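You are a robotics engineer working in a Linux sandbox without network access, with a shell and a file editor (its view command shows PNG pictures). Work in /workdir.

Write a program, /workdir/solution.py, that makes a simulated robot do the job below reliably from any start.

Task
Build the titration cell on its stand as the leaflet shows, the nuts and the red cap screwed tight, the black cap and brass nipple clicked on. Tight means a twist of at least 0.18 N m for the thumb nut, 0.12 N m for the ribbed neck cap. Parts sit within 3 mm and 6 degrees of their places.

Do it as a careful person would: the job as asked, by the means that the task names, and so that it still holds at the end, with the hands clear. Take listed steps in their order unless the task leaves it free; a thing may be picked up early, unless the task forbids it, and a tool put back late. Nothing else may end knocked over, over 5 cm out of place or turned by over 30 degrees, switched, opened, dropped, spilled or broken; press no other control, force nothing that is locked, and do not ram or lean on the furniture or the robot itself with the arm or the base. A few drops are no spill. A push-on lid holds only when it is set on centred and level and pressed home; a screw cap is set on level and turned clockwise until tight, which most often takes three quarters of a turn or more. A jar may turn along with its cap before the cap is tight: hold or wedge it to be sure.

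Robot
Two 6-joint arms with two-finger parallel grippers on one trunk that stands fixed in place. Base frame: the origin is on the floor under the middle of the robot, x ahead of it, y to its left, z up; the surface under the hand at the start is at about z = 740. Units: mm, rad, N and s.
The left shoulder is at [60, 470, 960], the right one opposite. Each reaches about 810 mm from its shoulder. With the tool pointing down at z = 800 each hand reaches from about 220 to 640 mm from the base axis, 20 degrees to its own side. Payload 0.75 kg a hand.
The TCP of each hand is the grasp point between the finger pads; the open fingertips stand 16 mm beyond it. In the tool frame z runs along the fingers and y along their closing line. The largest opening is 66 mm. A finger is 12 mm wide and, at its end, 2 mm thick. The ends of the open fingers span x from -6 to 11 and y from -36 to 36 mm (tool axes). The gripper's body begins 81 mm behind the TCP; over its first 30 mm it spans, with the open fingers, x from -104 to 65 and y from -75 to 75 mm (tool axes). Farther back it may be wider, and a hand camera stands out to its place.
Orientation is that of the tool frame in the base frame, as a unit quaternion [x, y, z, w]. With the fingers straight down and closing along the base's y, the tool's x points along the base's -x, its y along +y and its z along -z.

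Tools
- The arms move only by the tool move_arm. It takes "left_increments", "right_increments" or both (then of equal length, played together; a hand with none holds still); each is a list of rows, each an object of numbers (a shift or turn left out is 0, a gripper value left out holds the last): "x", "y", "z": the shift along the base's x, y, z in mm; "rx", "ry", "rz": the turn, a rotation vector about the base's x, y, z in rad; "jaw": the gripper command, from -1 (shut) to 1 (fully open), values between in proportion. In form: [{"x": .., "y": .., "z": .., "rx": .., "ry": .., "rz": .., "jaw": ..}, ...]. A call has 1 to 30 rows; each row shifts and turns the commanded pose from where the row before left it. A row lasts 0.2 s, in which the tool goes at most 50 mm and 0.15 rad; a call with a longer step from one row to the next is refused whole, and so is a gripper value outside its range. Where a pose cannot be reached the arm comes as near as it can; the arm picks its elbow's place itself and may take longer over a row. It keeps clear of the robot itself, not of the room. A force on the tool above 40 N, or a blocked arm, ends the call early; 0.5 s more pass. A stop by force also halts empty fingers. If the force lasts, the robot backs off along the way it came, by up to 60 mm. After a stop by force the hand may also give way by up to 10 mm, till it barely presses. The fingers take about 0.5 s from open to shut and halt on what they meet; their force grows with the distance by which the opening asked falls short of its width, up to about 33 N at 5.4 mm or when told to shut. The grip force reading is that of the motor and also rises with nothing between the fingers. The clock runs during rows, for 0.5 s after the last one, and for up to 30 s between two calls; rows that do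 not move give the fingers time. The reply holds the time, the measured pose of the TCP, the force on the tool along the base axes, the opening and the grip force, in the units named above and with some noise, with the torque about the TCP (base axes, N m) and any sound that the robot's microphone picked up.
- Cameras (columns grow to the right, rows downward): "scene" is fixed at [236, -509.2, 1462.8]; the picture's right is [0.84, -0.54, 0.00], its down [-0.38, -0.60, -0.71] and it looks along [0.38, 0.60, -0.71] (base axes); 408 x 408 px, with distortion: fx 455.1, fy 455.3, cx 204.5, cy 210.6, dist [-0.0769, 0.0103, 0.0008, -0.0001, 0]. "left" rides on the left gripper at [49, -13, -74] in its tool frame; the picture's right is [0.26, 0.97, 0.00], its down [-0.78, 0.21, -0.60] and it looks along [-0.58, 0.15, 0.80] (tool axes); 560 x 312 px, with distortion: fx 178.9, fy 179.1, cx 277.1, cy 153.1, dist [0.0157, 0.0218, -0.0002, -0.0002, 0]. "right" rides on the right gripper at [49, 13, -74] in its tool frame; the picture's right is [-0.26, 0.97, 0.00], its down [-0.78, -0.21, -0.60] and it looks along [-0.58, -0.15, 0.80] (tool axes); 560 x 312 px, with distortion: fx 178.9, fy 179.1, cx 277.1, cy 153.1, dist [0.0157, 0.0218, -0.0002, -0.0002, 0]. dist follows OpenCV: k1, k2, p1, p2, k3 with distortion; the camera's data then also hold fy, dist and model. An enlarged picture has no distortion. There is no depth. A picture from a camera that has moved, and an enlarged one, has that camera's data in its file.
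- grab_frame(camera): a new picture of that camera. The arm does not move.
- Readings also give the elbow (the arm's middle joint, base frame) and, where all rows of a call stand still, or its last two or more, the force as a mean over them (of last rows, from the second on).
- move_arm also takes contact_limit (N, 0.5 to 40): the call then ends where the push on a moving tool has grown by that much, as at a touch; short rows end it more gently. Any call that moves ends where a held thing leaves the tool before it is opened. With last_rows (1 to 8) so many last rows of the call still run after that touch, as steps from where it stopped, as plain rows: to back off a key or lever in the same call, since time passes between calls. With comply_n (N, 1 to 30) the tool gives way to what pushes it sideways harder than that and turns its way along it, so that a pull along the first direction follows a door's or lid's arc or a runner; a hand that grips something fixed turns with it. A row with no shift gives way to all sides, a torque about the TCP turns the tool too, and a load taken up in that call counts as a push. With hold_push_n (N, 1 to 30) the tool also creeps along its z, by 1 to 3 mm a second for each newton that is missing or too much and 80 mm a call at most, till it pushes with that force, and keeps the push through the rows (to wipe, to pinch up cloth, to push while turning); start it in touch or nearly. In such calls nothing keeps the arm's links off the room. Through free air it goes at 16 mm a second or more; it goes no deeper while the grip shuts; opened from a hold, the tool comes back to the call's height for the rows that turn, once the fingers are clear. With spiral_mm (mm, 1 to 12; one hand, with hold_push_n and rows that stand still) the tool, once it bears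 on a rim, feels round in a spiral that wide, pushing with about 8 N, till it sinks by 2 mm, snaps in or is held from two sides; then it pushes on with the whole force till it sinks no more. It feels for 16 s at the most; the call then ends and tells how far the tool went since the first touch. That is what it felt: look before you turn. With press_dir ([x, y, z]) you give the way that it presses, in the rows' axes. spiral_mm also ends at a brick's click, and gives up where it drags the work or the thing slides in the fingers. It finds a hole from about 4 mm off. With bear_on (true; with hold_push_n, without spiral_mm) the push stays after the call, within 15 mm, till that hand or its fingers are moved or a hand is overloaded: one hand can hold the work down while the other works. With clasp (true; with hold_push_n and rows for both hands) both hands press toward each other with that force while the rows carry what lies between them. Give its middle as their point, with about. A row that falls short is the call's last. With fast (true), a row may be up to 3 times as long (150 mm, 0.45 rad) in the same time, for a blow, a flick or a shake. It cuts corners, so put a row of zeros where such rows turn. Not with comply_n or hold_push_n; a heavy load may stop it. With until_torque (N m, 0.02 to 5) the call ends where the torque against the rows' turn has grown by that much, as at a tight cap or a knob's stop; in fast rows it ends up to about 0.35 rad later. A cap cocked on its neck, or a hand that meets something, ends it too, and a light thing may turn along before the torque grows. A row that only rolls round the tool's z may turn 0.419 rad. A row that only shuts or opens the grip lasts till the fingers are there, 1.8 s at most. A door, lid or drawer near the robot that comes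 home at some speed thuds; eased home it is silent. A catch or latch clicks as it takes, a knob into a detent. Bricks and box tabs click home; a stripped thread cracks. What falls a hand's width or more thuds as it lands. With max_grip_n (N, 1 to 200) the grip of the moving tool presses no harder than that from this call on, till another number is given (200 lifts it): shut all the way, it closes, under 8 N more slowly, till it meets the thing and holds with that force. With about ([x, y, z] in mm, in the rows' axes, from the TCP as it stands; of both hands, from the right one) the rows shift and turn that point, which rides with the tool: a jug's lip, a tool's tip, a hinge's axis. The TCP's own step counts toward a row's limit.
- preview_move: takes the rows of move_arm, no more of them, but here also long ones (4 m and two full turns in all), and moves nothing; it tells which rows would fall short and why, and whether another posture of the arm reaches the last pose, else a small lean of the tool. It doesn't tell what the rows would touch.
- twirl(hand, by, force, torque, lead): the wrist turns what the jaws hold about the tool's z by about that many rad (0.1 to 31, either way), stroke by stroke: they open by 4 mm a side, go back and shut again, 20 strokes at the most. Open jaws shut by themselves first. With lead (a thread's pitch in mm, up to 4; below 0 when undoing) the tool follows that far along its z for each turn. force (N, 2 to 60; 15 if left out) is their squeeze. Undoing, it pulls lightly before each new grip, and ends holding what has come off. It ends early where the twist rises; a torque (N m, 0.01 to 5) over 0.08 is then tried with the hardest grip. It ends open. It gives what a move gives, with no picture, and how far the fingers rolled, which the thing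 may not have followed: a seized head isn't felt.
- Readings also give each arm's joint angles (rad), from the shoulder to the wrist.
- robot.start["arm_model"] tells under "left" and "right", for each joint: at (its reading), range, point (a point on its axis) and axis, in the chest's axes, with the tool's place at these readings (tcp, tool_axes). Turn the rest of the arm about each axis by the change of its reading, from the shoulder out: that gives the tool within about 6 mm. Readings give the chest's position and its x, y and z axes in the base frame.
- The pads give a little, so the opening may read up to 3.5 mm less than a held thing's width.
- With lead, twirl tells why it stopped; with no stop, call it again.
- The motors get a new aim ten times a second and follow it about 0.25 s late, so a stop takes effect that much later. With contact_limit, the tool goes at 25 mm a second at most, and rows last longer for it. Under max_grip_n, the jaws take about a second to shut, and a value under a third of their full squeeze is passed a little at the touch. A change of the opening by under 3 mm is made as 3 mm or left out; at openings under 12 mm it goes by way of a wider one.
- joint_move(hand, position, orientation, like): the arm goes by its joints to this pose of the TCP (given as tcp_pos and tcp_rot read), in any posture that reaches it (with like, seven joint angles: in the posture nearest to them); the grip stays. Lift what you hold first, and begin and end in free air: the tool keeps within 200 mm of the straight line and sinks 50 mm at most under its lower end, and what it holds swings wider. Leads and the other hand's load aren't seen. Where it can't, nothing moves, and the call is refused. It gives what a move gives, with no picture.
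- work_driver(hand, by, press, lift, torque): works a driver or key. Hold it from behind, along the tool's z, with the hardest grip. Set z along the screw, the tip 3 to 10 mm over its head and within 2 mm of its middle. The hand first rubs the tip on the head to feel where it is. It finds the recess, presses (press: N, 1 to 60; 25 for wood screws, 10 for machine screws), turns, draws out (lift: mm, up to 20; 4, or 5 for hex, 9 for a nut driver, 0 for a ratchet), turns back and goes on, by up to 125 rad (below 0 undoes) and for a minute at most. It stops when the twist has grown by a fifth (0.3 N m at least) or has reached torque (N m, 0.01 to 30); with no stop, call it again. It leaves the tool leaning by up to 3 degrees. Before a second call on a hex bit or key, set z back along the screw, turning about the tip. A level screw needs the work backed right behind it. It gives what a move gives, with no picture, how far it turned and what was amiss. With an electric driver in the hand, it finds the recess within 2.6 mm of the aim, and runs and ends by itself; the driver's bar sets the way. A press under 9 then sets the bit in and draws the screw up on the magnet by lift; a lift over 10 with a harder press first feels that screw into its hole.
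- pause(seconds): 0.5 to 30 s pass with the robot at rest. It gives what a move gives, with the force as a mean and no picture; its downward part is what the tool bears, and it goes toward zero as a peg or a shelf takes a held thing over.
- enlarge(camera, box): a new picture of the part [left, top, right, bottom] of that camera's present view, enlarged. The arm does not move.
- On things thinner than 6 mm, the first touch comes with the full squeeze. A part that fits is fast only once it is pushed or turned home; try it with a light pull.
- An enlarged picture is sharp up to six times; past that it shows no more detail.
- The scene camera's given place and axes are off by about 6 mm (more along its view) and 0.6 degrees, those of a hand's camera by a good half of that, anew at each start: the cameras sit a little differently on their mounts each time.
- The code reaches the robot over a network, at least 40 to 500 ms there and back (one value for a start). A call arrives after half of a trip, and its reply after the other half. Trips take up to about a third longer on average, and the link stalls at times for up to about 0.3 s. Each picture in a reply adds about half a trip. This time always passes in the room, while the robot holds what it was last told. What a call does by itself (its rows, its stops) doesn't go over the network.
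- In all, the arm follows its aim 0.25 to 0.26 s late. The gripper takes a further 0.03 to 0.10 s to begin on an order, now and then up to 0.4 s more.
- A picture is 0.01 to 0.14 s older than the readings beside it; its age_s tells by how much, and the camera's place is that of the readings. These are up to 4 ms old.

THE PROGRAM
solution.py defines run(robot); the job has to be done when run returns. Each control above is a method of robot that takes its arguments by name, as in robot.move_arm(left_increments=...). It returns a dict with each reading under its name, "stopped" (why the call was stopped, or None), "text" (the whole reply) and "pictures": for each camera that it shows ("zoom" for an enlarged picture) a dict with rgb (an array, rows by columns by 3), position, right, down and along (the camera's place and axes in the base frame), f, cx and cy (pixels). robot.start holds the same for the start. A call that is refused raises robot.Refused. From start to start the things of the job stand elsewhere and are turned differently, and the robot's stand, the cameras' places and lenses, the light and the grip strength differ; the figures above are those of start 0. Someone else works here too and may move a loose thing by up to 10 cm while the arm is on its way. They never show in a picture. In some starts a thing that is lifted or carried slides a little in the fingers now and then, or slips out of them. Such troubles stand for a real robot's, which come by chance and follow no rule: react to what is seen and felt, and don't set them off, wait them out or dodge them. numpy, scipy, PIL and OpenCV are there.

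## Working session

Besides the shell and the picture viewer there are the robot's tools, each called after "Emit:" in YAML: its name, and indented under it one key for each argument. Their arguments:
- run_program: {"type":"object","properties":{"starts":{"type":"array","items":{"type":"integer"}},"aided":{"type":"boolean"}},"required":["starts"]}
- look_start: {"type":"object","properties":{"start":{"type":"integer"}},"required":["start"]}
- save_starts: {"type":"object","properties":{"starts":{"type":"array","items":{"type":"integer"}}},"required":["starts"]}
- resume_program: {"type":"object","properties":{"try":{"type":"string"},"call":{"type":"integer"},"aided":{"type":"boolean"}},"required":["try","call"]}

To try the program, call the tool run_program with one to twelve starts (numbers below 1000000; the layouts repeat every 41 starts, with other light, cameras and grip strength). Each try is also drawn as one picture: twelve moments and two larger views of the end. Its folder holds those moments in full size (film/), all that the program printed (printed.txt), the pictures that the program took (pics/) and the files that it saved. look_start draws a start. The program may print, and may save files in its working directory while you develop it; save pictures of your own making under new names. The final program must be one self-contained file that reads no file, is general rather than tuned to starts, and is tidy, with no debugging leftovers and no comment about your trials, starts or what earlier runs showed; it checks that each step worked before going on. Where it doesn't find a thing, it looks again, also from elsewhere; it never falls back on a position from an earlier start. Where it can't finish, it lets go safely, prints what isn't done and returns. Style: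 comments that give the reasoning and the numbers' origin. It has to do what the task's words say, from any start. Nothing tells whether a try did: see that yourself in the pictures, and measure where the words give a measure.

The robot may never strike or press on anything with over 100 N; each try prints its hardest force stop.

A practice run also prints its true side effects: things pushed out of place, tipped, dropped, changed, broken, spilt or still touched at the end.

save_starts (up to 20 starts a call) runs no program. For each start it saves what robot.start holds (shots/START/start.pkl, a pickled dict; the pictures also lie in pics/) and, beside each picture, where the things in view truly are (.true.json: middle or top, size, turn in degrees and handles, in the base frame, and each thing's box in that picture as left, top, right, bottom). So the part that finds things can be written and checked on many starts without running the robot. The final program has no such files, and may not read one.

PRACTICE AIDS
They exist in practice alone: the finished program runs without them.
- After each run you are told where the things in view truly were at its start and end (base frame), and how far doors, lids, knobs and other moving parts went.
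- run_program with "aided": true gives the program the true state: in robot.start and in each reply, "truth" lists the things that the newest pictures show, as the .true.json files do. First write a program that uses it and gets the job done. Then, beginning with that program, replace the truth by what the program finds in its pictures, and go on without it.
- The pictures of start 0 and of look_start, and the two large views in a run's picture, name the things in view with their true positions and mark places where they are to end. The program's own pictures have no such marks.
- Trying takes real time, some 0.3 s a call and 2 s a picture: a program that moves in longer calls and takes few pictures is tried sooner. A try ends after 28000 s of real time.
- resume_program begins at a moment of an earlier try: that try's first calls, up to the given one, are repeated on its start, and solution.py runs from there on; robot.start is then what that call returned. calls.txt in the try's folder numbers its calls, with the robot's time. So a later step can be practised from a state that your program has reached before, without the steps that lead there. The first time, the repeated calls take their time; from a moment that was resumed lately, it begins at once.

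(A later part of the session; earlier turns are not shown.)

```bash
cd /workdir && cat src/50_vision.py src/60_bench.py
```

```text
# ----------------------------------------------------------------------------
# Seeing: the outlines of known solids are laid on the edges of a picture.
# ----------------------------------------------------------------------------

# An edge counts by half where the colour changes by this much to a pixel,
# which is about three times the cameras' grain after smoothing.
EDGE = 4.0


class Camera(Frame):
    def __init__(self, robot, belief, name, arm=None):
        picture = robot.start["pictures"][name]
        p, R = self.given(picture)
        # The spreads are the task's figures for how the mounts differ.
        spread = [6, 6, 8, 0.01, 0.01, 0.01]
        if arm:
            p0, R0, _, _ = arm.chain(arm.q)
            p, R, spread = (p - p0) @ R0, R0.T @ R, [3, 3, 3, 0.006, 0.006, 0.006]
        super().__init__(belief, arm, p, R, spread)
        self.robot, self.name, self.mount = robot, name, (p, R)
        self.lens = picture["f"], np.array([picture["cx"], picture["cy"]]), picture["dist"][:2]
        self.size = np.array(picture["rgb"].shape[1::-1])

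    @staticmethod
    def given(picture):
        axes = np.array([picture["right"], picture["down"], picture["along"]]).T
        return np.array(picture["position"], float), Rotation.from_matrix(axes).as_matrix()

    def pixels(self, P, pose=None):
        """Where points lie in the whole, distorted picture."""
        (p, R), (f, centre, (k1, k2)) = pose or self.pose(), self.lens
        X = (P - p) @ R
        x = np.clip(X[..., :2] / np.maximum(X[..., 2:], 1), -3, 3)
        rr = np.minimum((x * x).sum(-1, keepdims=True), 3)
        return f * x * (1 + k1 * rr + k2 * rr * rr) + centre

    def shoot(self, P=None, margin=0.0):
        """A view enlarged round the points and a margin (mm), or else the whole."""
        low, high = np.zeros(2), self.size.astype(float)
        if P is not None:
            u = np.clip(self.pixels(P), 0, self.size)
            extra = margin * self.lens[0] / norm(P.mean(0) - self.pose()[0])
            # Beyond six times a picture shows no more.
            half = self.size * np.clip(((np.ptp(u, axis=0) + 2 * extra) / self.size).max(), 1 / 6, 1) / 2
            middle = np.clip((u.min(0) + u.max(0)) / 2, half, self.size - half)
            low, high = np.maximum(middle - half, 0), np.minimum(middle + half, self.size)
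        picture = self.robot.enlarge(camera=self.name, box=[*low.tolist(), *high.tolist()])["pictures"]["zoom"]
        if self.parent:
            # The arm may have crept since it was read; the picture tells by how much.
            p, R = self.given(picture)
            R = R @ self.mount[1].T
            self.parent.q = self.parent.sharpened(self.parent.q, p - R @ self.mount[0], R)
        return View(self, picture)


class View:
    """An undistorted picture."""

    def __init__(self, camera, picture):
        self.camera, self.f = camera, picture["f"]
        self.centre = np.array([picture["cx"], picture["cy"]])
        self.image = cv2.GaussianBlur(picture["rgb"].astype(np.float32), (0, 0), 0.8)
        self.size = np.array(self.image.shape[1::-1])
        self.readings = camera.parent and (camera.parent.q, camera.parent.gap)
        self.maps = None
        self.refresh()

    def refresh(self):
        self.eye, self.axes = self.camera.pose()

    def project(self, P):
        X = (P - self.eye) @ self.axes
        return self.f * X[..., :2] / np.maximum(X[..., 2:], 1e-3) + self.centre

    def inside(self, u, margin=3):
        return ((u > margin) & (u < self.size - 1 - margin)).all(-1)

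    def across(self, P, T):
        """The direction, in the picture, across edges with these tangents."""
        return unit(self.project(P + 0.05 * T) - self.project(P))[..., ::-1] * [1, -1]

    def rates(self, P, n, about):
        """How a shift, and a turn round `about`, move the points along n (px)."""
        X = (P - self.eye) @ self.axes
        g = (np.c_[n, -(n * X[:, :2]).sum(1) / X[:, 2]] * self.f / X[:, 2:]) @ self.axes.T
        return np.c_[g, np.cross(P - about, g)]

    def outline(self, body, blockers, margin=3):
        """Those edge points of a body that the camera can see, 6 px apart."""
        P, T, N = body.edges(self.eye, max(6 * norm(body.middle - self.eye) / self.f, 0.8))
        seen = np.flatnonzero(self.inside(self.project(P), margin))
        # Tested a hair off the surface, and toward the eye where one solid meets another.
        test = P + 0.05 * N + 0.8 * unit(self.eye - P)
        for blocker in [body] + blockers:
            seen = seen[~blocker.hides(self.eye, test[seen])]
        return P[seen], T[seen]

    def peaks(self, u, n, reach):
        """Offsets and strengths (0 to 1) of the edges crossed by short lines along n."""
        s = np.arange(-reach - 2, reach + 3, dtype=np.float32)
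        profile = 0
        for k in (-2.5, 0, 2.5):
            at = ((u + k * n[:, ::-1] * [1, -1])[:, None] + s[:, None] * n[:, None]).astype(np.float32)
            profile = profile + cv2.remap(self.image, at[..., 0], at[..., 1], cv2.INTER_LINEAR,
                                          borderMode=cv2.BORDER_REPLICATE)
        slope = norm(profile[:, 2:] - profile[:, :-2]) / 6
        a, b, c = slope[:, :-2], slope[:, 1:-1], slope[:, 2:]
        top = (b >= a) & (b > c) & (b > 0.3 * EDGE)
        offsets = s[2:-2] + np.where(top, 0.5 * (a - c) / np.minimum(a - 2 * b + c, -1e-6), 0)
        return offsets, np.where(top, b * b / (b * b + EDGE ** 2), 0)

    def edge_maps(self):
        """At half size, for each of 12 directions: how much an edge stands out there."""
        if self.maps is None:
            small = cv2.resize(self.image, None, fx=0.5, fy=0.5, interpolation=cv2.INTER_AREA)
            gx, gy = (cv2.Sobel(small, cv2.CV_32F, *d) / 16 for d in ((1, 0), (0, 1)))
            xx, xy, yy = (gx * gx).sum(2), (gx * gy).sum(2), (gy * gy).sum(2)
            total, maps = xx + yy + 1e-6, []
            for angle in np.arange(12) * np.pi / 6:
                along = np.clip(((xx - yy) * np.cos(angle) + 2 * xy * np.sin(angle)) / total, 0, 1)
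                m = (along ** 3 * total / (total + EDGE ** 2)).astype(np.float32)
                m = cv2.GaussianBlur(cv2.dilate(m, np.ones((2, 2))), (0, 0), 1.0)
                maps.append(m - 0.7 * cv2.blur(m, (15, 15)))
            self.maps = np.array(maps)
        return self.maps

    def shifts(self, P, T, reach, count):
        """The best few shifts (px) of an outline, each with its score."""
        maps, half, skip = self.edge_maps(), int(reach / 2) + 1, max(1, len(P) // 250)
        P, T = P[::skip], T[::skip]
        directions = np.round(bearing(self.across(P, T).T) / np.pi * 12).astype(int) % 12
        score = np.zeros((2 * half + 1, 2 * half + 1), np.float32)
        for (x, y), d in zip(np.round((self.project(P) - 0.5) / 2).astype(int) - half, directions):
            x0, y0 = max(x, 0), max(y, 0)
            part = maps[d, y0:max(y + 2 * half + 1, 0), x0:max(x + 2 * half + 1, 0)]
            score[y0 - y:y0 - y + part.shape[0], x0 - x:x0 - x + part.shape[1]] += part
        best = []
        for _ in range(count):
            y, x = np.unravel_index(score.argmax(), score.shape)
            best.append((score[y, x] / len(P), 2.0 * np.array([x - half, y - half])))
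            score[max(y - 3, 0):y + 4, max(x - 3, 0):x + 4] = -np.inf
        return best


class Fit:
    """Moves things, as far as what is known allows, onto the edges of one view."""

    def __init__(self, view, things, blockers):
        view.refresh()
        self.view, self.things, self.blockers = view, things, blockers
        self.bodies = [thing.body() for thing in things]
        self.A = np.vstack([thing.jacobian(body.middle) - view.camera.jacobian(body.middle)
                            for thing, body in zip(things, self.bodies)])
        # The models are a little off too: by 0.06 mm, and 0.2 % in size, hence in depth.
        self.prior = self.A @ things[0].belief.cov @ self.A.T
        for i, body in enumerate(self.bodies):
            ray = 0.002 * (body.middle - view.eye)
            self.prior[6 * i:6 * i + 6, 6 * i:6 * i + 6] += (
                np.diag([0.06] * 3 + [0.1 / body.size] * 3) ** 2 + np.pad(np.outer(ray, ray), (0, 3)))
        self.twist, self.information, self.support, self.count = None, None, None, None

    def outlines(self, twist, margin=3):
        bodies = [b.moved(x, b.middle) for b, x in zip(self.bodies, twist.reshape(-1, 6))]
        return [self.view.outline(b, [o for o in bodies if o is not b] + self.blockers, margin)
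                for b in bodies]

    def starts(self, count):
        """First guesses: where a search finds the first thing and those that go with it."""
        view, middle, size = self.view, self.bodies[0].middle, len(self.prior)
        together = [i for i, thing in enumerate(self.things) if thing.rides_on(self.things[0])]
        outlines = self.outlines(np.zeros(size), -100)
        P, T = (np.vstack(a) for a in zip(*[outlines[i] for i in together]))
        if len(P) < 8:
            return [np.zeros(size)]
        # What is uncertain splits into shifts of the outline, which are searched
        # all at once, and changes of its shape, which are tried one by one.
        G = np.pad(view.rates(np.array([P.mean(0)] * 2), np.eye(2), middle), ((0, 0), (0, size - 6)))
        spread = G @ self.prior @ G.T
        gain = np.linalg.solve(spread, G @ self.prior).T
        reach = 3 * np.sqrt(np.linalg.eigvalsh(spread)[1])
        values, vectors = np.linalg.eigh(self.prior - gain @ G @ self.prior)
        root = vectors * np.sqrt(np.maximum(values, 0))
        _, change, modes = np.linalg.svd(view.rates(P, view.across(P, T), middle) @ root[:6] / len(P) ** 0.5, False)
        levels = [np.linspace(-1, 1, 2 * n + 1) * 2.4 * n / (n + 0.5) for n in np.minimum(
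            (change[:3] / 2.2).astype(int), (5, 2, 1))]
        found = []
        for level in itertools.product(*levels):
            twist = root @ modes[:3].T @ level
            if norm(level) < 2.7:
                outlines = self.outlines(twist, -reach / 2)
                P, T = (np.vstack(a) for a in zip(*[outlines[i] for i in together]))
                for score, shift in view.shifts(P, T, reach + 2, count) if len(P) > 7 else ():
                    found.append((score, twist + gain @ shift))
        found.sort(key=lambda f: -f[0])
        return [twist for _, twist in found[:count]] or [np.zeros(size)]

    def refine(self, twist, blurs):
        """Each point is drawn to the edges near it, `near` shrinking from round to round."""
        view, stiffness, size = self.view, np.linalg.inv(self.prior), len(self.prior)
        for blur in blurs:
            outlines = self.outlines(twist)
            owner = np.concatenate([np.full(len(P), i) for i, (P, _) in enumerate(outlines)])
            count = np.bincount(owner, minlength=len(outlines))
            if len(owner) < 8:
                return twist, np.zeros((size, size)), 0.0 * count, count
            P, T = (np.vstack(a) for a in zip(*outlines))
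            n, J, step = view.across(P, T), np.zeros((len(P), size)), np.zeros(size)
            offsets, strengths = view.peaks(view.project(P), n, int(3 * blur) + 2)
            for i, body in enumerate(self.bodies):
                mine = owner == i
                J[mine, 6 * i:6 * i + 6] = view.rates(P[mine], n[mine], body.middle + twist[6 * i:6 * i + 3])
            for _ in range(6):
                pull = strengths * np.exp(-0.5 * ((offsets - (J @ step)[:, None]) / blur) ** 2)
                total = pull.sum(1)
                weight = total / (total + 0.25)
                # Neighbouring points err together, so each counts for a quarter.
                weighted = J.T * weight / (4 * blur ** 2)
                information = weighted @ J
                step = np.linalg.solve(information + stiffness,
                                       weighted @ ((pull * offsets).sum(1) / (total + 1e-9)) - stiffness @ twist)
            twist = twist + step
        return twist, information, np.bincount(owner, weight, len(count)) / np.maximum(count, 1), count

    def run(self, count=3):
        def merit(result):
            twist, _, support, points = result
            return support @ points / (points.sum() + 10) - 0.002 * twist @ np.linalg.solve(self.prior, twist)

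        self.twist, self.information, self.support, self.count = max(
            (self.refine(twist, (5, 2.5, 1.4, 0.9)) for twist in self.starts(count)), key=merit)
        return self

    def accept(self):
        self.things[0].belief.update(self.A, self.prior, self.twist, self.information)
        self.view.refresh()


# ----------------------------------------------------------------------------
# The bench: what stands where, how a hand gets somewhere, where to look from.
# ----------------------------------------------------------------------------

def compose(a, b):
    return a[0] + a[1] @ b[0], a[1] @ b[1]


def inverse(a):
    return -a[0] @ a[1], a[1].T


def raised(pose, height):
    return pose[0] + height * EZ, pose[1]


class Room:
    """What one hand, and what it carries, has to keep clear of."""
    # The robot keeps its arms apart by their readings, which may be this far off.
    ARMS_APART = 25

    def __init__(self, bench, arm, skip=(), also=(), alone=False):
        self.arm = arm
        things = [t for t in bench.things if t not in skip]
        self.standing = [t.body() for t in things if not t.rides_on(arm)]
        self.other = [] if alone else arm.other.bodies() + list(also)
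        self.cargo = [t.kind.skin @ t.R.T + t.p for t in things if t.parent is arm]

    def left(self, q, gap=None, far=25.0):
        """The clearance at these joint readings, if it is under `far`."""
        arm, aside = self.arm, EY * (self.arm.gap if gap is None else gap) / 2
        p, R = arm.pose(q)
        P = np.vstack([FINGER_SKIN + aside, FINGER_SKIN * [1, -1, 1] - aside, PALM_SKIN, *self.cargo]) @ R.T + p
        forearm = np.linspace(*arm.chain(arm.bent(q))[3][2:4], 8)
        far = min(far, P[:, 2].min() - TABLE, P[:, 0].min() - 150)
        for bodies, extra in ((self.standing, 0), (self.other, self.ARMS_APART)):
            for body in bodies:
                if norm(body.middle - p) < body.size + 280:
                    far = body.clearance(P, far + extra) - extra
                if body.corners[:, 2].max() > forearm[:, 2].min() - 100:
                    far = body.clearance(forearm, far + extra + LINK.radius) - extra - LINK.radius
        return far


def strain(q):
    """How awkward a posture is, counted like mm of clearance: a nearly straight
    elbow, and a nearly straight wrist, whose two rolls then race each other."""
    return 12 * max(0, 0.65 - (q[2] - CROOK)) + 15 * max(0, 0.35 - abs(q[4])) + 0.5 * abs(q[3])


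class Bench:
    def __init__(self, robot):
        self.robot, self.belief, self.things = robot, Belief(), []
        self.left, self.right = self.arms = [Arm(robot, self.belief, side) for side in ("left", "right")]
        self.left.other, self.right.other = self.right, self.left
        self.scene = Camera(robot, self.belief, "scene")
        for arm in self.arms:
            arm.camera = Camera(robot, self.belief, arm.side, arm)
            arm.anchor()

    def add(self, name, kind, parent, p, R, spread):
        thing = Thing(self.belief, name, kind)
        thing.put(parent, p, R, spread)
        self.things.append(thing)
        return thing

    # --- moving ---

    def rest(self, arm):
        """High up at its own side, clear of the other arm's work."""
        return arm.solve(np.array([330, -arm.sign * 330, 1020.0]), tool(arm.sign * 0.5, 0.2))

    def shaft(self, arm, room, q):
        """Ways straight up from a posture, by rising height, that are no tighter than it."""
        ways, start, least = [[q]], arm.pose(q), min(room.left(q) - 2.5, 12)
        for height in (30, 60, 100, 150, 210):
            last = arm.pose(ways[-1][-1])
            # Where the arm is too short to rise straight, the hand draws back as it rises.
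            for back in (0, 20, 50):
                goal = last[0] + back * unit(arm.shoulder - last[0]) * [1, 1, 0]
                leg = arm.line(last, (np.r_[goal[:2], start[0][2] + height], start[1]), 12)
                if leg and min(room.left(s) for s in leg) > least:
                    ways.append(ways[-1] + leg)
                    break
            else:
                break
        return ways

    def go(self, arm, goal, jaw=None):
        """Up as far as need be, across with 18 mm to spare, and down to the goal."""
        room, best = Room(self, arm), (2.0, None)
        gap = max(arm.gap, jaw or 0)

        def routes():
            yield [arm.q], [], [goal]
            ups, downs = self.shaft(arm, room, arm.q), self.shaft(arm, room, goal)
            pairs = sorted(itertools.product(ups, downs), key=lambda pair: len(pair[0]) + len(pair[1]))
            yield from ((up, [], down) for up, down in pairs[1:])
            yield from ((up, [self.rest(arm)], down) for up, down in pairs)

        for up, via, down in routes():
            stops, spare = [up[-1], *via, down[-1]], 18.0
            across = [q for a, b in zip(stops, stops[1:]) for q in arm.joint_path(a, b, 25)]
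            for q in [up[-1], *across[::-1]]:
                spare = room.left(q, gap, spare)
                if spare <= best[0]:
                    break
            else:
                best = spare, (up, across, down)
                if spare >= 18:
                    break
        if best[1] is None:
            raise Trouble("the %s arm has no free way" % arm.side)
        up, across, down = best[1]
        if len(up) > 1:
            arm.follow(up[1:], learn=0)
        arm.follow(arm.eased(across), jaw=jaw)
        if len(down) > 1:
            arm.follow(arm.eased(down[-2::-1]))

    def park(self, arm):
        if abs(arm.q - self.rest(arm)).max() > 0.1:
            self.go(arm, self.rest(arm))

    # --- looking ---

    def blockers(self, camera, skip=()):
        found = [t.body() for t in self.things if t not in skip]
        for arm in self.arms:
            found += arm.bodies()[:2 if arm is camera.parent else None]
        return found

    def vantage(self, arm, target, bodies, radius, unlike=(), also=(), near=190):
        """Goes where its camera sees most of the bodies within `radius` of the
        target, from a side unlike the given sight lines. False if nowhere."""
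        room, camera, options = Room(self, arm, also=also), arm.camera, []
        jaw = None if room.cargo else OPENING
        blockers = [b for b in room.standing + room.other[:5] if norm(b.middle - target) < b.size + 250]
        # The target lies above the middle of the picture, clear of the fingers.
        sight = camera.R @ unit([0, -0.45, 1])
        for swung, tilt, distance in itertools.product(
                (0, -0.35, 0.35, -0.7, 0.7), (0.2, 0.45, 0.7, 0.9, 1.1), (near, near + 45, near + 100)):
            R = tool(bearing(target - arm.shoulder) + swung, tilt)
            q = arm.solve(target - R @ (camera.p + sight * distance), R)
            if q is not None:
                novelty = min([norm(np.cross(R @ sight, unit(line))) for line in unlike] + [0.9])
                worth = novelty * np.sin(1.2 * tilt + 0.6) * (near / distance) ** 0.5 - 0.02 * strain(q)
                options.append((worth - 0.03 * abs(q - arm.q).max(), q, target - R @ sight * distance))
        best, best_q = 0.0, None
        for worth, q, eye in sorted(options, key=lambda option: -option[0]):
            if worth > best and room.left(q, jaw) >= 22:
                share = 1.0
                for body in bodies:
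                    P, _, N = body.edges(eye, 2 + radius / 10)
                    P = (P + 0.05 * N + 0.8 * unit(eye - P))[norm(P - target) < radius]
                    P = P[~body.hides(eye, P)]
                    count = len(P)
                    for blocker in blockers:
                        P = P[~blocker.hides(eye, P)]
                    share *= (len(P) + 1) / (count + 1)
                if worth * share > best:
                    best, best_q = worth * share, q
        if best_q is not None:
            self.go(arm, best_q, jaw)
        return best_q is not None

    def fit(self, view, *things):
        """Lays the things on the view. True, and learnt from, if the first is there."""
        fit = Fit(view, things, self.blockers(view.camera, things)).run()
        good = fit.count[0] >= 12 and fit.support[0] > 0.4
        if good:
            fit.accept()
        return good
```

```bash
cd /workdir && cat src/80_skills.py dev/aid.py dev/harness.py dev/fits.py dev/offl.py dev/build.py dev/fitdims.py dev/rec.py dev/mont.py; head -60 runs/024_start0/log.txt
```

```text
# ----------------------------------------------------------------------------
# Handling: taking a part, and setting it into its seat.
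# ----------------------------------------------------------------------------

class Seat:
    """Where a part belongs on another, and how far above that it comes free."""

    def __init__(self, base, at, entry):
        self.base, self.at, self.entry = base, np.array(at, float), entry

    def pose(self, spin=0.0):
        return self.base.point(*self.at), rz(bearing(self.base.pose()[1][:, 0]) + spin)


class Hands(Bench):
    TILTS = np.array([0, 10, 20, 28, 35, 42, 50, 57]) * DEG
    SWINGS = np.array([0, 12, -12, 25, -25, 40, -40, 55, -55, 75, -75]) * DEG

    def ease(self, room, pose, gap, rise):
        """How good a place for the hand is: clearance up to 6 mm, less strain."""
        arm = room.arm
        low, high = arm.solve(*pose), arm.solve(*raised(pose, rise))
        if low is None or high is None:
            return -np.inf
        spare = room.left(low, gap, 6.0)
        return (spare if spare > 1 else 10 * spare - 9) - max(strain(low), strain(high))

    def grasps(self, arm, thing, grip, tilt, rise):
        """Ways to take a thing at this tilt: their ease, and the hand in the thing's axes."""
        room, pose = Room(self, arm, skip=[] if thing.kind.keyed else [thing], alone=True), thing.pose()
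        ahead = bearing(thing.point(*grip.at, 0) - arm.shoulder) - bearing(pose[1][:, 0])
        return [(self.ease(room, compose(pose, hand), grip.width + 10, rise) - 0.5 * abs(wrap(azimuth - ahead)), hand)
                for azimuth in (ahead + self.SWINGS if grip.along is None else [grip.along])
                for hand in grip.poses(azimuth, tilt)]

    def setting(self, arm, thing, seat, hand):
        """The best turn of a thing in its seat for a hand that holds it so, and its ease."""
        room, pose = Room(self, arm, skip=[thing], alone=True), seat.pose()
        ahead = bearing(pose[0] - arm.shoulder) - bearing(pose[1] @ hand[1][:, 1]) + np.pi / 2
        return max((self.ease(room, compose(seat.pose(ahead + swung), hand), thing.kind.grip.width + 8,
                              seat.entry + 25) - 0.5 * abs(swung), ahead + swung)
                   for swung in ([wrap(-ahead)] if thing.kind.keyed else self.SWINGS))

    def plan(self, thing, seat, arms, tilts):
        """The arm and the grasp that suit both the taking and the setting best."""
        options = []
        for arm, tilt in itertools.product(arms, tilts):
            grasps = sorted(self.grasps(arm, thing, thing.kind.grip, tilt, 30 - thing.kind.foot), key=lambda g: -g[0])
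            for ease, hand in grasps[:None if thing.kind.keyed else 1 + (thing.kind.grip.wall > 0)]:
                if ease > -20:
                    options.append((ease + self.setting(arm, thing, seat, hand)[0] - 2 * tilt, arm, hand))
        ease, arm, hand = max(options, key=lambda option: option[0], default=(-np.inf, None, None))
        self.log("plan", thing.name, ease, arm and arm.side, hand and lean(-hand[1]) / DEG)
        if ease < -30:
            raise Trouble("no hand can bring the %s to its place" % thing.name)
        return arm, hand

    def steer(self, arm, goal, step=4.0, learn=0.6):
        path = arm.line(arm.pose(), goal, step)
        if path is None:
            raise Trouble("the %s hand cannot reach its goal" % arm.side)
        arm.follow(path, learn)
        return arm.pose()[0] - goal[0]

    def sink(self, arm, goal, heights, within):
        """Steps down through these heights over the goal. A joint that turns back
        crosses its friction and misses by some mm, so a hand that is not within
        so many mm sideways rises and comes down anew."""
        for _ in range(4):
            for height in heights:
                miss = self.steer(arm, raised(goal, height), 6)
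                self.log("   sink %.1f" % height, miss, arm.force)
            if norm(miss[:2]) < within:
                break
            within, heights = 1.2 * within, heights[-1] + np.array([14, 7, 3, 0])

    def see(self, camera, thing, *others):
        return self.fit(camera.shoot(thing.body().corners, 10), thing, *others)

    def grasp(self, arm, thing, grip, hand):
        """Brings the fingers down round the thing and shuts them. False if it wasn't there."""
        rise = min(max(thing.kind.top - grip.band[0] + 25, 40), 60)
        while rise > 25 and arm.solve(*raised(compose(thing.pose(), hand), rise)) is None:
            rise -= 8
        self.go(arm, arm.solve(*raised(compose(thing.pose(), hand), rise)), jaw=grip.width + 10)
        thing.loosen([2, 2, 0, 0, 0, 0.02 * thing.kind.keyed])
        if not self.see(arm.camera, thing):
            return False
        self.steer(arm, raised(compose(thing.pose(), hand), 20), 8)
        if not self.see(arm.camera, thing):
            return False
        goal = compose(thing.pose(), hand)
        self.sink(arm, goal, (12, 7, 3), 2.5)
        for _ in range(3):
            if arm.pose()[0][2] > goal[0][2] + 0.8:
                self.steer(arm, goal)
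        arm.jaw(0)
        self.log("grasped", thing.name, arm.gap, grip.width, arm.pose()[0] - goal[0], arm.force)
        return grip.width - 4.5 < arm.gap < grip.width + 3

    def take(self, arm, thing, hand):
        if not self.grasp(arm, thing, thing.kind.grip, hand):
            raise Trouble("missed the " + thing.name)
        thing.hand_to(arm, [1, 0.3, 1, 0.015, 0.03, 0.015])
        # The pads have drawn it to the middle between them.
        held = thing.p + thing.R @ [*thing.kind.grip.at, thing.kind.grip.band[0] + 4]
        thing.p[1] -= held[1] - np.sign(held[1]) * thing.kind.grip.wall
        self.steer(arm, raised(arm.pose(), 28 - thing.kind.foot), 6, learn=0.3)
        self.log("lifted", arm.gap, arm.force)

    def hand_for(self, thing, seat, spin, height):
        """The hand's pose that has the held thing so high over its seat."""
        return compose(raised(seat.pose(spin), height), inverse((thing.p, thing.R)))

    def measure(self, arm, thing, seat, spread):
        """Fits the seat's parts and the held thing in both hands' cameras."""
        chain = [seat.base]
        while chain[-1].parent is not None:
            chain.append(chain[-1].parent)
        chain[-1].loosen([0.4, 0.4, 0, 0, 0, 0.004])
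        thing.loosen(spread)
        around = np.array([thing.point(0, 0, thing.kind.foot - 8), thing.point(0, 0, min(thing.kind.top, 20))])
        seen = False
        for camera in (arm.other.camera, arm.camera):
            view = camera.shoot(around, thing.kind.radius + 20)
            self.fit(view, *chain)
            seen |= self.fit(view, thing)
        return seen

    def line_up(self, arm, thing, seat):
        """Holds the thing just over its seat, measured from two sides. Returns its turn."""
        spin = self.setting(arm, thing, seat, inverse((thing.p, thing.R)))[1]
        self.park(arm.other)
        self.go(arm, arm.solve(*self.hand_for(thing, seat, spin, seat.entry + 16)))
        mouth = seat.pose()[0] + (seat.entry + thing.kind.foot + 8) * EZ
        seated = arm.bodies(arm.solve(*self.hand_for(thing, seat, spin, 0)))
        self.vantage(arm.other, mouth, [thing.body(), seat.base.body()], thing.kind.radius + 22,
                     [mouth - arm.camera.pose()[0]], seated)
        self.measure(arm, thing, seat, [2.5, 0.1, 3.5, 0.005, 0.03, 0.005])
        return spin

    def lower(self, arm, thing, seat, spin, aside, press):
        """Feels its way down. Returns how high over its seat the thing stays."""
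        def goal(height):
            p, R = self.hand_for(thing, seat, spin, height)
            return p + aside, R

        self.sink(arm, goal(seat.entry), (10, 6.5, 3.5), 2.0)
        free, height = arm.force[2], seat.entry + 3.5
        above = thing.pose()[0][2] - seat.pose()[0][2]
        while True:
            careful = above > seat.entry - 6 or above < 7
            height = min(height, above) - 2.0 if careful else max(above - 16, 4)
            miss = self.steer(arm, goal(height), learn=0)
            above = thing.pose()[0][2] - seat.pose()[0][2]
            self.log("   lower %.1f %.1f" % (height, above), miss, arm.force)
            limit = 4.0 if above > seat.entry - 2.5 else press
            if arm.force[2] - free > limit or height < above - 2 - limit or above < -4:
                return above

    def insert(self, arm, thing, seat, spin, press=5.0):
        """Lowers the thing into its seat; where it lands on the rim, it rises, is
        measured anew and is tried a little to another side."""
        for attempt in range(10):
            # Each try is a golden angle on, and farther out, as seeds lie in a sunflower.
            aside = rz(2.4 * attempt)[:, 0] * 0.6 * max(attempt - 1, 0) ** 0.5
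            above = self.lower(arm, thing, seat, spin, aside, press)
            if above < seat.entry - 2.5:
                return above
            self.steer(arm, self.hand_for(thing, seat, spin, seat.entry + 13), learn=0.3)
            self.measure(arm, thing, seat, [0.5, 0.1, 1, 0.02, 0.02, 0.005])
        raise Trouble("the %s does not go into its place" % thing.name)

    def release(self, arm, thing, seat, spin):
        arm.jaw(thing.kind.grip.width + 8)
        thing.put(seat.base, seat.at, rz(spin), [0.5, 0.5, 0.5, 0.01, 0.01, 0.01])
        self.steer(arm, raised(arm.pose(), min(thing.kind.top - thing.kind.grip.band[0] + 20, 40)), 5, learn=0.3)
from harness import *
TRAYP={'sleeve0':(SLEEVE,-82.5,-27.5),'sleeve1':(SLEEVE,-27.5,-27.5),'sleeve2':(SLEEVE,27.5,-27.5),'septum':(SEPTUM,82.5,-27.5),'spacer0':(SPACER,-82.5,27.5),'spacer1':(SPACER,-27.5,27.5),'bar':(STIR_BAR,27.5,27.5),'stopper':(STOPPER,82.5,27.5)}
class Rig(Dev,Hands):
    def setup(s,loose={}):
        T=truth(s.robot); s.t=t={}
        def put(name,kind,c,yaw,sd=1.5): t[name]=s.add(name,kind,None,[c[0],c[1],TABLE-kind.foot],rz(yaw),[sd,sd,.05,0,0,.01*kind.keyed])
        for name,kind in (('stand',STAND),('cup',CUP),('gasket',GASKET),('head',HEAD)):
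            d=T['cell '+name][0]; put(name,kind,d['centre'],d['yaw']*DEG,.4 if name=='stand' else 1.5)
        a,b=np.array(T['septum plug'][0]['centre']),np.array(T['vent stopper'][0]['centre']); yaw=T['septum plug'][0]['yaw']*DEG
        put('tray',TRAY,(a+b)/2-rz(yaw)@[82.5,0,0],yaw)
        for n,(k,x,y) in TRAYP.items(): t[n]=s.add(n,k,t['tray'],[x,y,4-k.foot],np.eye(3),[.5,.5,.2,.015,.015,0])
        a,b=np.array(T['gas inlet'][0]['centre']),np.array(T['indicator electrode'][0]['centre']); put('rack',RACK,(a+b)/2,bearing(b-a))
        for n,k,x in (('gas',GAS_INLET,-75),('gen',GENERATOR,-25),('bead',BEAD_TUBE,25),('ind',INDICATOR,75)): t[n]=s.add(n,k,t['rack'],[x,0,89.7],np.eye(3),[.6,.6,.2,.01,.01,0])
        for n,(k,c) in loose.items(): put(n,k,c,0)
        S=t['stand']; 
        def gov(a,P,tilt,dist,daz,roll):
            c=a.camera; R=tool(bearing(P-a.shoulder)+daz,tilt,roll); p=P-R@(c.p+c.R@unit([0,-.45,1])*dist); q=a.solve(p,R)
            if q is not None and p[2]>930: s.go(a,q); return c.shoot(np.array([P]),95)
        a=s.right; a.follow(a.joint_path(a.q,s.rest(a)))
        for a in s.arms:
            for tilt,daz,roll in ((.1,0,0),(.7,-.4,.5),(.6,.4,-.6),(.3,.3,1.2),(.4,-.3,-1.2),(.75,0,0)):
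                v=gov(a,S.point(0,0,60),tilt,290,daz,roll)
                if v: s.fit(v,S)
            s.park(a)
LOOSE0={'nut0':(NUT,(523.6,317)),'nut1':(NUT,(617,226)),'red':(RED_CAP,(584.1,382.3)),'black':(BLACK_CAP,(569.5,295.3)),'nipple':(NIPPLE,(571.4,236.8))}
def drag(g,S,target):
    L=g.left
    opts=[(e-2*tilt,h) for tilt in g.TILTS for e,h in g.grasps(L,S,STAND.grip,tilt,50)]
    e,hand=max(opts,key=lambda o:o[0]); g.log('ring',e,hand[0],lean(-hand[1])/DEG)
    if g.grasp(L,S,STAND.grip,hand):
        p,R=S.pose(); goal=compose((np.array([*target,740.]),R),hand); extra=np.zeros(3)
        for k in range(2):
            m=g.steer(L,(goal[0]+extra,goal[1]),8,learn=0)+extra; g.log('drag',m,L.force); extra-=m*[.8,.8,0]
        g.steer(L,L.pose(),8,learn=0)
        L.jaw(17); S.p=L.pose()[0]-R@hand[0]; S.p[2]=740; S.loosen([5,5,0,0,0,.1]); g.steer(L,raised(L.pose(),50),8)
        g.vantage(L,S.point(0,0,50),[S.body()],100,near=260); g.see(L.camera,S); g.log('stand',S.p,bearing(S.R[:,0])/DEG)
    g.park(L); g.save('moved')
def place(g,n,seat,tilts=None,arms=None,press=5):
    t=g.t; arm,hand=g.plan(t[n],seat,arms or g.arms,g.TILTS if tilts is None else tilts); g.park(arm.other); g.take(arm,t[n],hand)
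    spin=g.line_up(arm,t[n],seat); g.save(n+'_over'); g.log('lowered',g.insert(arm,t[n],seat,spin,press)); g.release(arm,t[n],seat,spin)
    t[n].loosen([1,1,2,.04,.04,0]); g.see(arm.other.camera,t[n]); g.see(arm.camera,t[n]); g.log('SEATED',n,t[n].p-seat.at,lean(t[n].R)/DEG)
    g.park(arm.other); g.save(n)

def resume(run,name,robot):
    import glob,re
    d=glob.glob('/workdir/runs/%s_*'%run)[0]; n=int(re.findall(r'SAVED %s call (\d+)'%name,open(d+'/log.txt').read())[0])
    g=restore(d+'/state_%s.pkl'%name,robot,n)
    kinds={'stand':STAND,'cup':CUP,'gasket':GASKET,'head':HEAD,'tray':TRAY,'rack':RACK,'gas':GAS_INLET,'gen':GENERATOR,'bead':BEAD_TUBE,'ind':INDICATOR}
    kinds.update({k:v[0] for k,v in list(TRAYP.items())+list(LOOSE0.items())})
    for k,t in g.t.items(): t.kind=kinds[k]
    return g
import sys,pickle,os,time
sys.path.insert(0,'/workdir/dev')
import core
from core import *
from kin import Log,truth
np.set_printoptions(precision=1,suppress=True,linewidth=200)
def fmt(a): return '%.2f'%a if isinstance(a,(float,np.floating)) else str(a)
def overlay(view,fit,label):
    sc=1.25; im=cv2.resize(view.image.clip(0,255).astype(np.uint8),None,fx=sc,fy=sc,interpolation=cv2.INTER_CUBIC)
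    for (P,T),col in zip(fit.outlines(fit.twist),[(255,0,255)]+[(0,255,0)]*30):
        for u in view.project(P): cv2.circle(im,tuple(np.round(((u+.5)*sc-.5)*16).astype(int)),12,col,-1,cv2.LINE_AA,4)
    cv2.putText(im,label,(3,im.shape[0]-6),0,.5,(255,255,0),1,cv2.LINE_AA); return im
class Dev:
    nfit=0
    def log(s,*a):
        with open('log.txt','a') as f: print('%d'%s.robot.n,*map(fmt,a),file=f)
    def save(s,name):
        r=s.robot; objs=[s,s.scene,*s.arms,*[a.camera for a in s.arms]]
        for o in objs: o.robot=None
        pickle.dump(s,open('state_%s.pkl'%name,'wb'))
        for o in objs: o.robot=r
        s.log('SAVED',name,'call',r.n)
def restore(path,robot,n=0):
    s=pickle.load(open(path,'rb')); r=Log(robot); r.n=n
    for o in [s,s.scene,*s.arms,*[a.camera for a in s.arms]]: o.robot=r
    for a in s.arms:
        if a.side+'_tcp_pos' in robot.start: a.note(robot.start)
    return s
_run=Fit.run
def run(f,*a,**k):
    t=time.time(); _run(f,*a,**k); r=f.view.camera.robot; Dev.nfit+=1; os.makedirs('fits',exist_ok=True)
    label='%d.%d %s %s %s %s'%(r.n,Dev.nfit,f.view.camera.name,f.things[0].name,' '.join('%.2f'%x for x in f.support[:4]),f.count[:4])
    cv2.imwrite('fits/%04d_%03d.jpg'%(r.n,Dev.nfit),overlay(f.view,f,label)[...,::-1])
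    with open('log.txt','a') as o: print(label,'d',f.twist[:3],f.twist[3:6]/DEG,'%.2fs'%(time.time()-t),file=o)
    return f
Fit.run=run
import sys,glob
from mont import mont
d=sys.argv[1]
d=sorted(glob.glob('/workdir/runs/*'))[-1] if d=='last' else glob.glob('/workdir/runs/%s*'%d)[0]
fs=sorted(glob.glob(d+'/fits/*.jpg')); key=lambda f:int(f.split('/')[-1].split('_')[0])
sel=sys.argv[2]
if ':' in sel: a,b=map(int,sel.split(':')); fs=[f for f in fs if a<=key(f)<=b]
else: n=list(map(int,sel.split(','))); fs=[f for f in fs if key(f) in n]
import cv2
mont([cv2.imread(f)[...,::-1] for f in fs[:int(sys.argv[5]) if len(sys.argv)>5 else 16]],int(sys.argv[3]) if len(sys.argv)>3 else 3,float(sys.argv[4]) if len(sys.argv)>4 else .7)
import sys,os; sys.path.insert(0,'/workdir/dev'); os.makedirs('/tmp/w',exist_ok=True); os.chdir('/tmp/w')
import build; open('/workdir/dev/core.py','w').write(build.text())
from aid import *
class Dummy:
    start={'pictures':{}}; Refused=Exception
import glob,sys
def text(upto='99'):
    return ''.join(open(f).read() for f in sorted(glob.glob('/workdir/src/*.py')) if f.split('/')[-1][:2]<=upto)
if __name__=='__main__':
    open('/workdir/dev/core.py','w').write(text())
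    if len(sys.argv)>1: open('/workdir/solution.py','w').write(text())
from off import *
def fitdims(make,D,free,views,poses,sigmas=(3,2,1.4,0.9,0.7),cam=(.3,.3,.3,.002,.002,.002),blockers=None,sd0=1.5):
    """views[i]=(view,k): sees the object at poses[k]=[x,y,z,yaw] (x,y,yaw free); each view has a small own error"""
    D=dict(D); nf=len(free); npz=3*len(poses); tw=np.zeros((len(views),6)); N=nf+npz+6*len(views)
    def body(E,k,j):
        b=Body(make(E),np.array(poses[k][:3],float),rz(poses[k][3])); return b.moved(tw[j],b.middle) if j is not None else b
    for sigma in sigmas:
        Js=[];ds=[];ss=[]
        for j,(v,k) in enumerate(views):
            b=body(D,k,j); step=max(5.0137*norm(b.middle-v.eye)/v.f,.4137); P,T,Nn=b.edges(v.eye,step); idx=np.flatnonzero(v.inside(v.project(P)))
            for o in [b]+(blockers[j] if blockers else []): idx=idx[~o.hides(v.eye,P[idx]+.05*Nn[idx]+.8*unit(v.eye-P[idx]))]
            if getattr(v,'mask',None) is not None:
                u=v.project(P[idx]).astype(int); idx=idx[~v.mask[u[:,1],u[:,0]]]
            if len(idx)<5: continue
            u=v.project(P[idx]); n=v.across(P[idx],T[idx]); d,s=v.peaks(u,n,int(3*sigma)+2); J=np.zeros((len(idx),N))
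            for i,key in enumerate(free):
                for eps in (1e-4,-1e-4):
                    E=dict(D); E[key]+=eps; P2=Body(make(E),b.p,b.R).edges(v.eye,step)[0]
                    if len(P2)==len(P): J[:,i]=((v.project(P2[idx])-u)*n).sum(1)/eps; break
            J[:,nf+3*k:nf+3*k+3]=v.rates(P[idx],n,b.p)[:,[0,1,5]]; J[:,nf+npz+6*j:][:,:6]=v.rates(P[idx],n,b.middle)
            Js.append(J); ds.append(d); ss.append(s)
        J,d,s=np.vstack(Js),np.vstack(ds),np.vstack(ss); z=np.zeros(N)
        reg=np.r_[np.full(nf,1/sd0**2),np.tile([.01,.01,100],len(poses)),np.tile(1/np.square(cam),len(views))]; z0=np.r_[np.zeros(nf+npz),tw.ravel()]
        for _ in range(10):
            r=s*np.exp(-.5*((d-(J@z)[:,None])/sigma)**2); tot=r.sum(1); t=(r*d).sum(1)/(tot+1e-9); w=tot/(tot+.25)/(4*sigma**2)
            H=J.T@(J*w[:,None])+np.diag(reg); z=np.linalg.solve(H,J.T@(w*t)-reg*z0)
        for i,key in enumerate(free): D[key]+=z[i]
        for k,p in enumerate(poses): p[0]+=z[nf+3*k]; p[1]+=z[nf+3*k+1]; p[3]+=z[nf+3*k+2]
        tw+=z[nf+npz:].reshape(-1,6)
    sd=np.sqrt(np.diag(np.linalg.inv(H)))
    print('support %.2f rms %.2f'%((tot/(tot+.25)).mean(),np.sqrt((w*(t-J@z)**2).sum()/w.sum())),' '.join('%s=%.2f(%.2f)'%(k,D[k],sd[i]) for i,k in enumerate(free)))
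    return D,[body(D,k,j) for j,(v,k) in enumerate(views)]
def darkmask(v):
    g=v.image.max(2); m=(g<75).astype(np.uint8); m=cv2.morphologyEx(m,cv2.MORPH_OPEN,np.ones((9,9)))
    n,l,st,_=cv2.connectedComponentsWithStats(m); out=np.zeros(m.shape,np.uint8)
    for i in range(1,n):
        if st[i,1]+st[i,3]>=m.shape[0]: out[l==i]=1
    return cv2.dilate(out,np.ones((9,9)))>0
from fitdims import *
def recs(d):
    arms,cams,T,rec=pickle.load(open(d+'/rec.pkl','rb')); out={}
    for tag,im,f,c,cam,rd in rec:
        for a,(q,gap) in rd.items(): arms[a].q=q; arms[a].gap=gap; arms[a].errors[18:]=0
        v=View(cams[cam],dict(rgb=im.astype(np.float32),f=f,cx=c[0],cy=c[1])); v.image=im.astype(np.float32); v.hands={a:(*b.pose(),b.gap) for a,b in arms.items()}
        out.setdefault(tag,[]).append(v)
    return arms,cams,T,out
def ray(v,u): return unit(v.axes@np.r_[(np.array(u,float)-v.centre)/v.f,1])
def tri(pairs):
    A=np.zeros((3,3)); b=np.zeros(3)
    for v,u in pairs: d=ray(v,u); M=np.eye(3)-np.outer(d,d); A+=M; b+=M@v.eye
    return np.linalg.solve(A,b)
def onz(v,u,z): d=ray(v,u); return v.eye+d*(z-v.eye[2])/d[2]
import sys,glob
from PIL import Image, ImageDraw
def mont(fs,cols=3,scale=1.0,out='/tmp/m.png'):
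    ims=[Image.open(f).convert('RGB') if isinstance(f,str) else Image.fromarray(f) for f in fs]
    w=int(max(i.width for i in ims)*scale); h=int(max(i.height for i in ims)*scale)
    W=Image.new('RGB',(w*cols,h*((len(ims)+cols-1)//cols)))
    for k,(i,f) in enumerate(zip(ims,fs)):
        i=i.resize((int(i.width*scale),int(i.height*scale)),Image.LANCZOS)
        if isinstance(f,str): ImageDraw.Draw(i).text((2,2),f.split('/')[-1][:-4],fill=(255,255,0))
        W.paste(i,((k%cols)*w,(k//cols)*h))
    W.save(out)
if __name__=='__main__':
    d=sys.argv[1]
    if d=='last': d=sorted(glob.glob('/workdir/runs/*'))[-1]
    fs=sorted(glob.glob(d+'/pics/*.png'),key=lambda f:int(f.split('/')[-1].split('_')[0]))
    sel=sys.argv[2]
    if ':' in sel: a,b=map(int,sel.split(':')); fs=[f for f in fs if a<=int(f.split('/')[-1].split('_')[0])<=b]
    else: n=list(map(int,sel.split(','))); fs=[f for f in fs if int(f.split('/')[-1].split('_')[0]) in n]
    mont(fs,int(sys.argv[3]) if len(sys.argv)>3 else 3,float(sys.argv[4]) if len(sys.argv)>4 else 1)
166 plan bar -12.78 right 35.00
166 plan bar -12.78 right 35.00
166 plan bar -12.78 right 35.00
166 plan bar -11.19 right 42.00
166 plan bar 3.43 right 10.00
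166 plan bar 7.36 right 20.00
166 drop 36
169.1 right bar 0.57 [55] d [-0.9 -0.6 -0. ] [ 0.4  0.  -0.1] 0.06s
171.2 right bar 0.54 [59] d [-0.1 -0.1 -0.3] [-0.  -0.4  0. ] 0.05s
172    sink 12.0 [ 0.3 -0.2 -0.2] [1.  0.5 1.7]
173    sink 7.0 [ 0.1 -0.6 -1.5] [-4.8 -3.6  0.4]
174    sink 3.0 [0.1 0.6 1.2] [0.5 0.6 1.9]
176 grasped bar 7.20 8.10 [ 0.  -0.7 -1. ] [-3.4 -2.   1.1]
177 lifted 7.10 [ 0.3  0.5 -3.1]
181.3 left cup 0.68 0.74 [156  79] d [ 0.1 -0.2 -0.2] [ 0.4 -0.2  0.2] 0.18s
181.4 left bar 0.57 [33] d [ 1.2  1.2 -0.1] [ 0.   0.1 -0. ] 0.05s
182.5 right cup 0.67 0.65 [282 235] d [ 0.4  0.5 -0. ] [0.  0.  0.1] 0.20s
182.6 right bar 0.59 [24] d [ 0.  -0.3 -0.1] [ 0.1  0.4 -0. ] 0.04s
183    sink 10.0 [ 0.4  0.3 -1.2] [ 2.9  4.9 -0.4]
184    sink 6.5 [0.6 0.1 3.1] [4.7 8.7 0.3]
185    sink 3.5 [-2.4 -0.6 -2.9] [0.5 2.4 1.9]
186    sink 17.5 [-0.7  0.5  1.6] [-0.1 -0.3 -2.4]
187    sink 10.5 [ 0.6  0.2 -1.3] [0.2 1.8 1.7]
188    sink 6.5 [0.5 0.4 0.2] [0.4 1.2 1.7]
189    sink 3.5 [ 1.  -0.3 -0. ] [0.7 1.8 2.3]
190    lower 37.4 36.2 [ 0.5 -0.4 -1.3] [ 2.5  4.5 -1.4]
191    lower 34.2 33.8 [ 0.4 -0.2 -0.4] [1.3 1.3 2.9]
192    lower 31.8 33.0 [0.8 0.3 1.2] [-3.1 -7.6 -0.2]
193    lower 29.8 28.6 [ 0.4 -0.4 -1.2] [-1.8 -3.   0.3]
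194    lower 12.6 12.6 [0.5 0.1 0.1] [0.  0.1 2.4]
195    lower 4.0 3.8 [ 0.3 -0.1 -0.2] [1.1 1.8 0.8]
196    lower 1.8 1.9 [0.3 0.4 0. ] [1.9 1.4 3.1]
197    lower -0.2 0.1 [0.1 0.5 0.3] [-0.2  0.6  1.4]
198    lower -2.2 -1.7 [0.2 0.6 0.4] [0.2 1.5 2. ]
199    lower -4.2 -4.2 [ 0.6  0.8 -0.1] [0.6 1.2 1. ]
203 SAVED bar call 203
203 plan gasket 6.64 left 0.00
207.7 left gasket 0.76 [200] d [ 1.   0.5 -0.1] [ 0. -0. -0.] 0.07s
209.8 left gasket 0.77 [189] d [ 0.  -0.4 -0.2] [ 0. -0. -0.] 0.07s
210    sink 12.0 [ 1.2 -1.3  0.9] [-3.2  1.8  2.2]
211    sink 7.0 [ 1.4 -1.2  0.8] [-1.1  1.4  2.1]
212    sink 3.0 [-0.5  0.8 -1. ] [ 0.5 -0.3  1.8]
214 grasped gasket 6.20 7.20 [-1.3  0.4 -1.2] [ 0.7 -0.8  5.5]
215 lifted 6.20 [ 0.5 -0.1 -3.2]
219.9 right cup 0.60 0.64 [202  93] d [-0.6  0.6 -0.1] [0.  0.1 0.1] 0.16s
219.10 right gasket 0.73 [229] d [0.7 1.  1. ] [-0.8  0.9  0. ] 0.08s
220.11 left cup 0.57 0.63 [111 260] d [ 0.  -0.3  0.3] [-0.1  0.  -0.1] 0.16s
220.12 left gasket 0.76 [157] d [ 0.8 -0.2 -0.5] [0.1 0.  0.1] 0.08s
220 SAVED gasket_over call 220
221    sink 10.0 [ 0.7 -0.2 -0.1] [-2.3  2.8  0.3]
222    sink 6.5 [ 0.5 -0.1  0.4] [ 0.5 -0.6  1.3]
223    sink 3.5 [ 0.   0.2 -1.4] [ 1.3 -0.3  2. ]
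224    lower 6.1 6.8 [ 0.2 -0.6  0.8] [-0.2  0.6  3.2]
225    lower 4.1 6.8 [ 1.  -0.5  2.8] [-0.3  0.2  7.1]
227.13 right cup 0.61 0.65 [202 102] d [0.3 0.  0. ] [-0.   0.1 -0. ] 0.16s
227.14 right gasket 0.74 [229] d [0.1 0.5 0.2] [-0.1  0.2  0. ] 0.07s
228.15 left cup 0.61 0.64 [104 244] d [-0.2  0.2  0.1] [-0.  0.  0.] 0.16s
228.16 left gasket 0.77 [155] d [ 0.3 -0.4 -0.4] [ 0. -0. -0.] 0.07s
229    sink 10.0 [ 1.7 -2.1  2.5] [ 0.6 -0.8  1.6]
230    sink 6.5 [-1.   0.1 -0.1] [ 1.  -0.7  2. ]
```

View /workdir/start0/pics/000_scene.png

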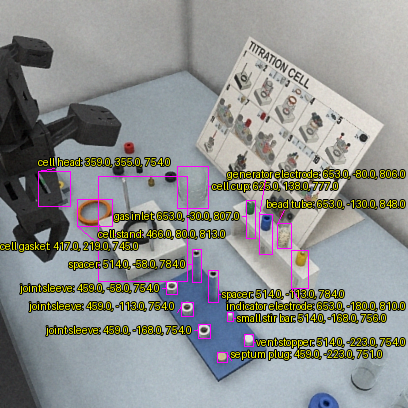

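```bash
cd /workdir && ls runs runs/024_start0 | head -70; ls pics | head; python3 dev/fits.py 024 274:320 3 0.8 12
```

```text
runs:
002_start0
003_start0
004_start0
004_start1
005_start1
006_start1
007_start1
008_start1
009_start0
010_start0
011_start0
012_start0
012_start1
012_start2
012_start3
013_start0
013_start2
014_start0
015_start0
016_start0
017_start0
018_start0
019_start0
020_start0
021_start0
022_start0
023_start0
024_start0

runs/024_start0:
calls.txt
film
film.png
fits
log.pkl
log.txt
pics
printed.txt
solution.py
state_bar.pkl
state_gasket.pkl
state_gasket_over.pkl
state_head.pkl
state_head_over.pkl
```

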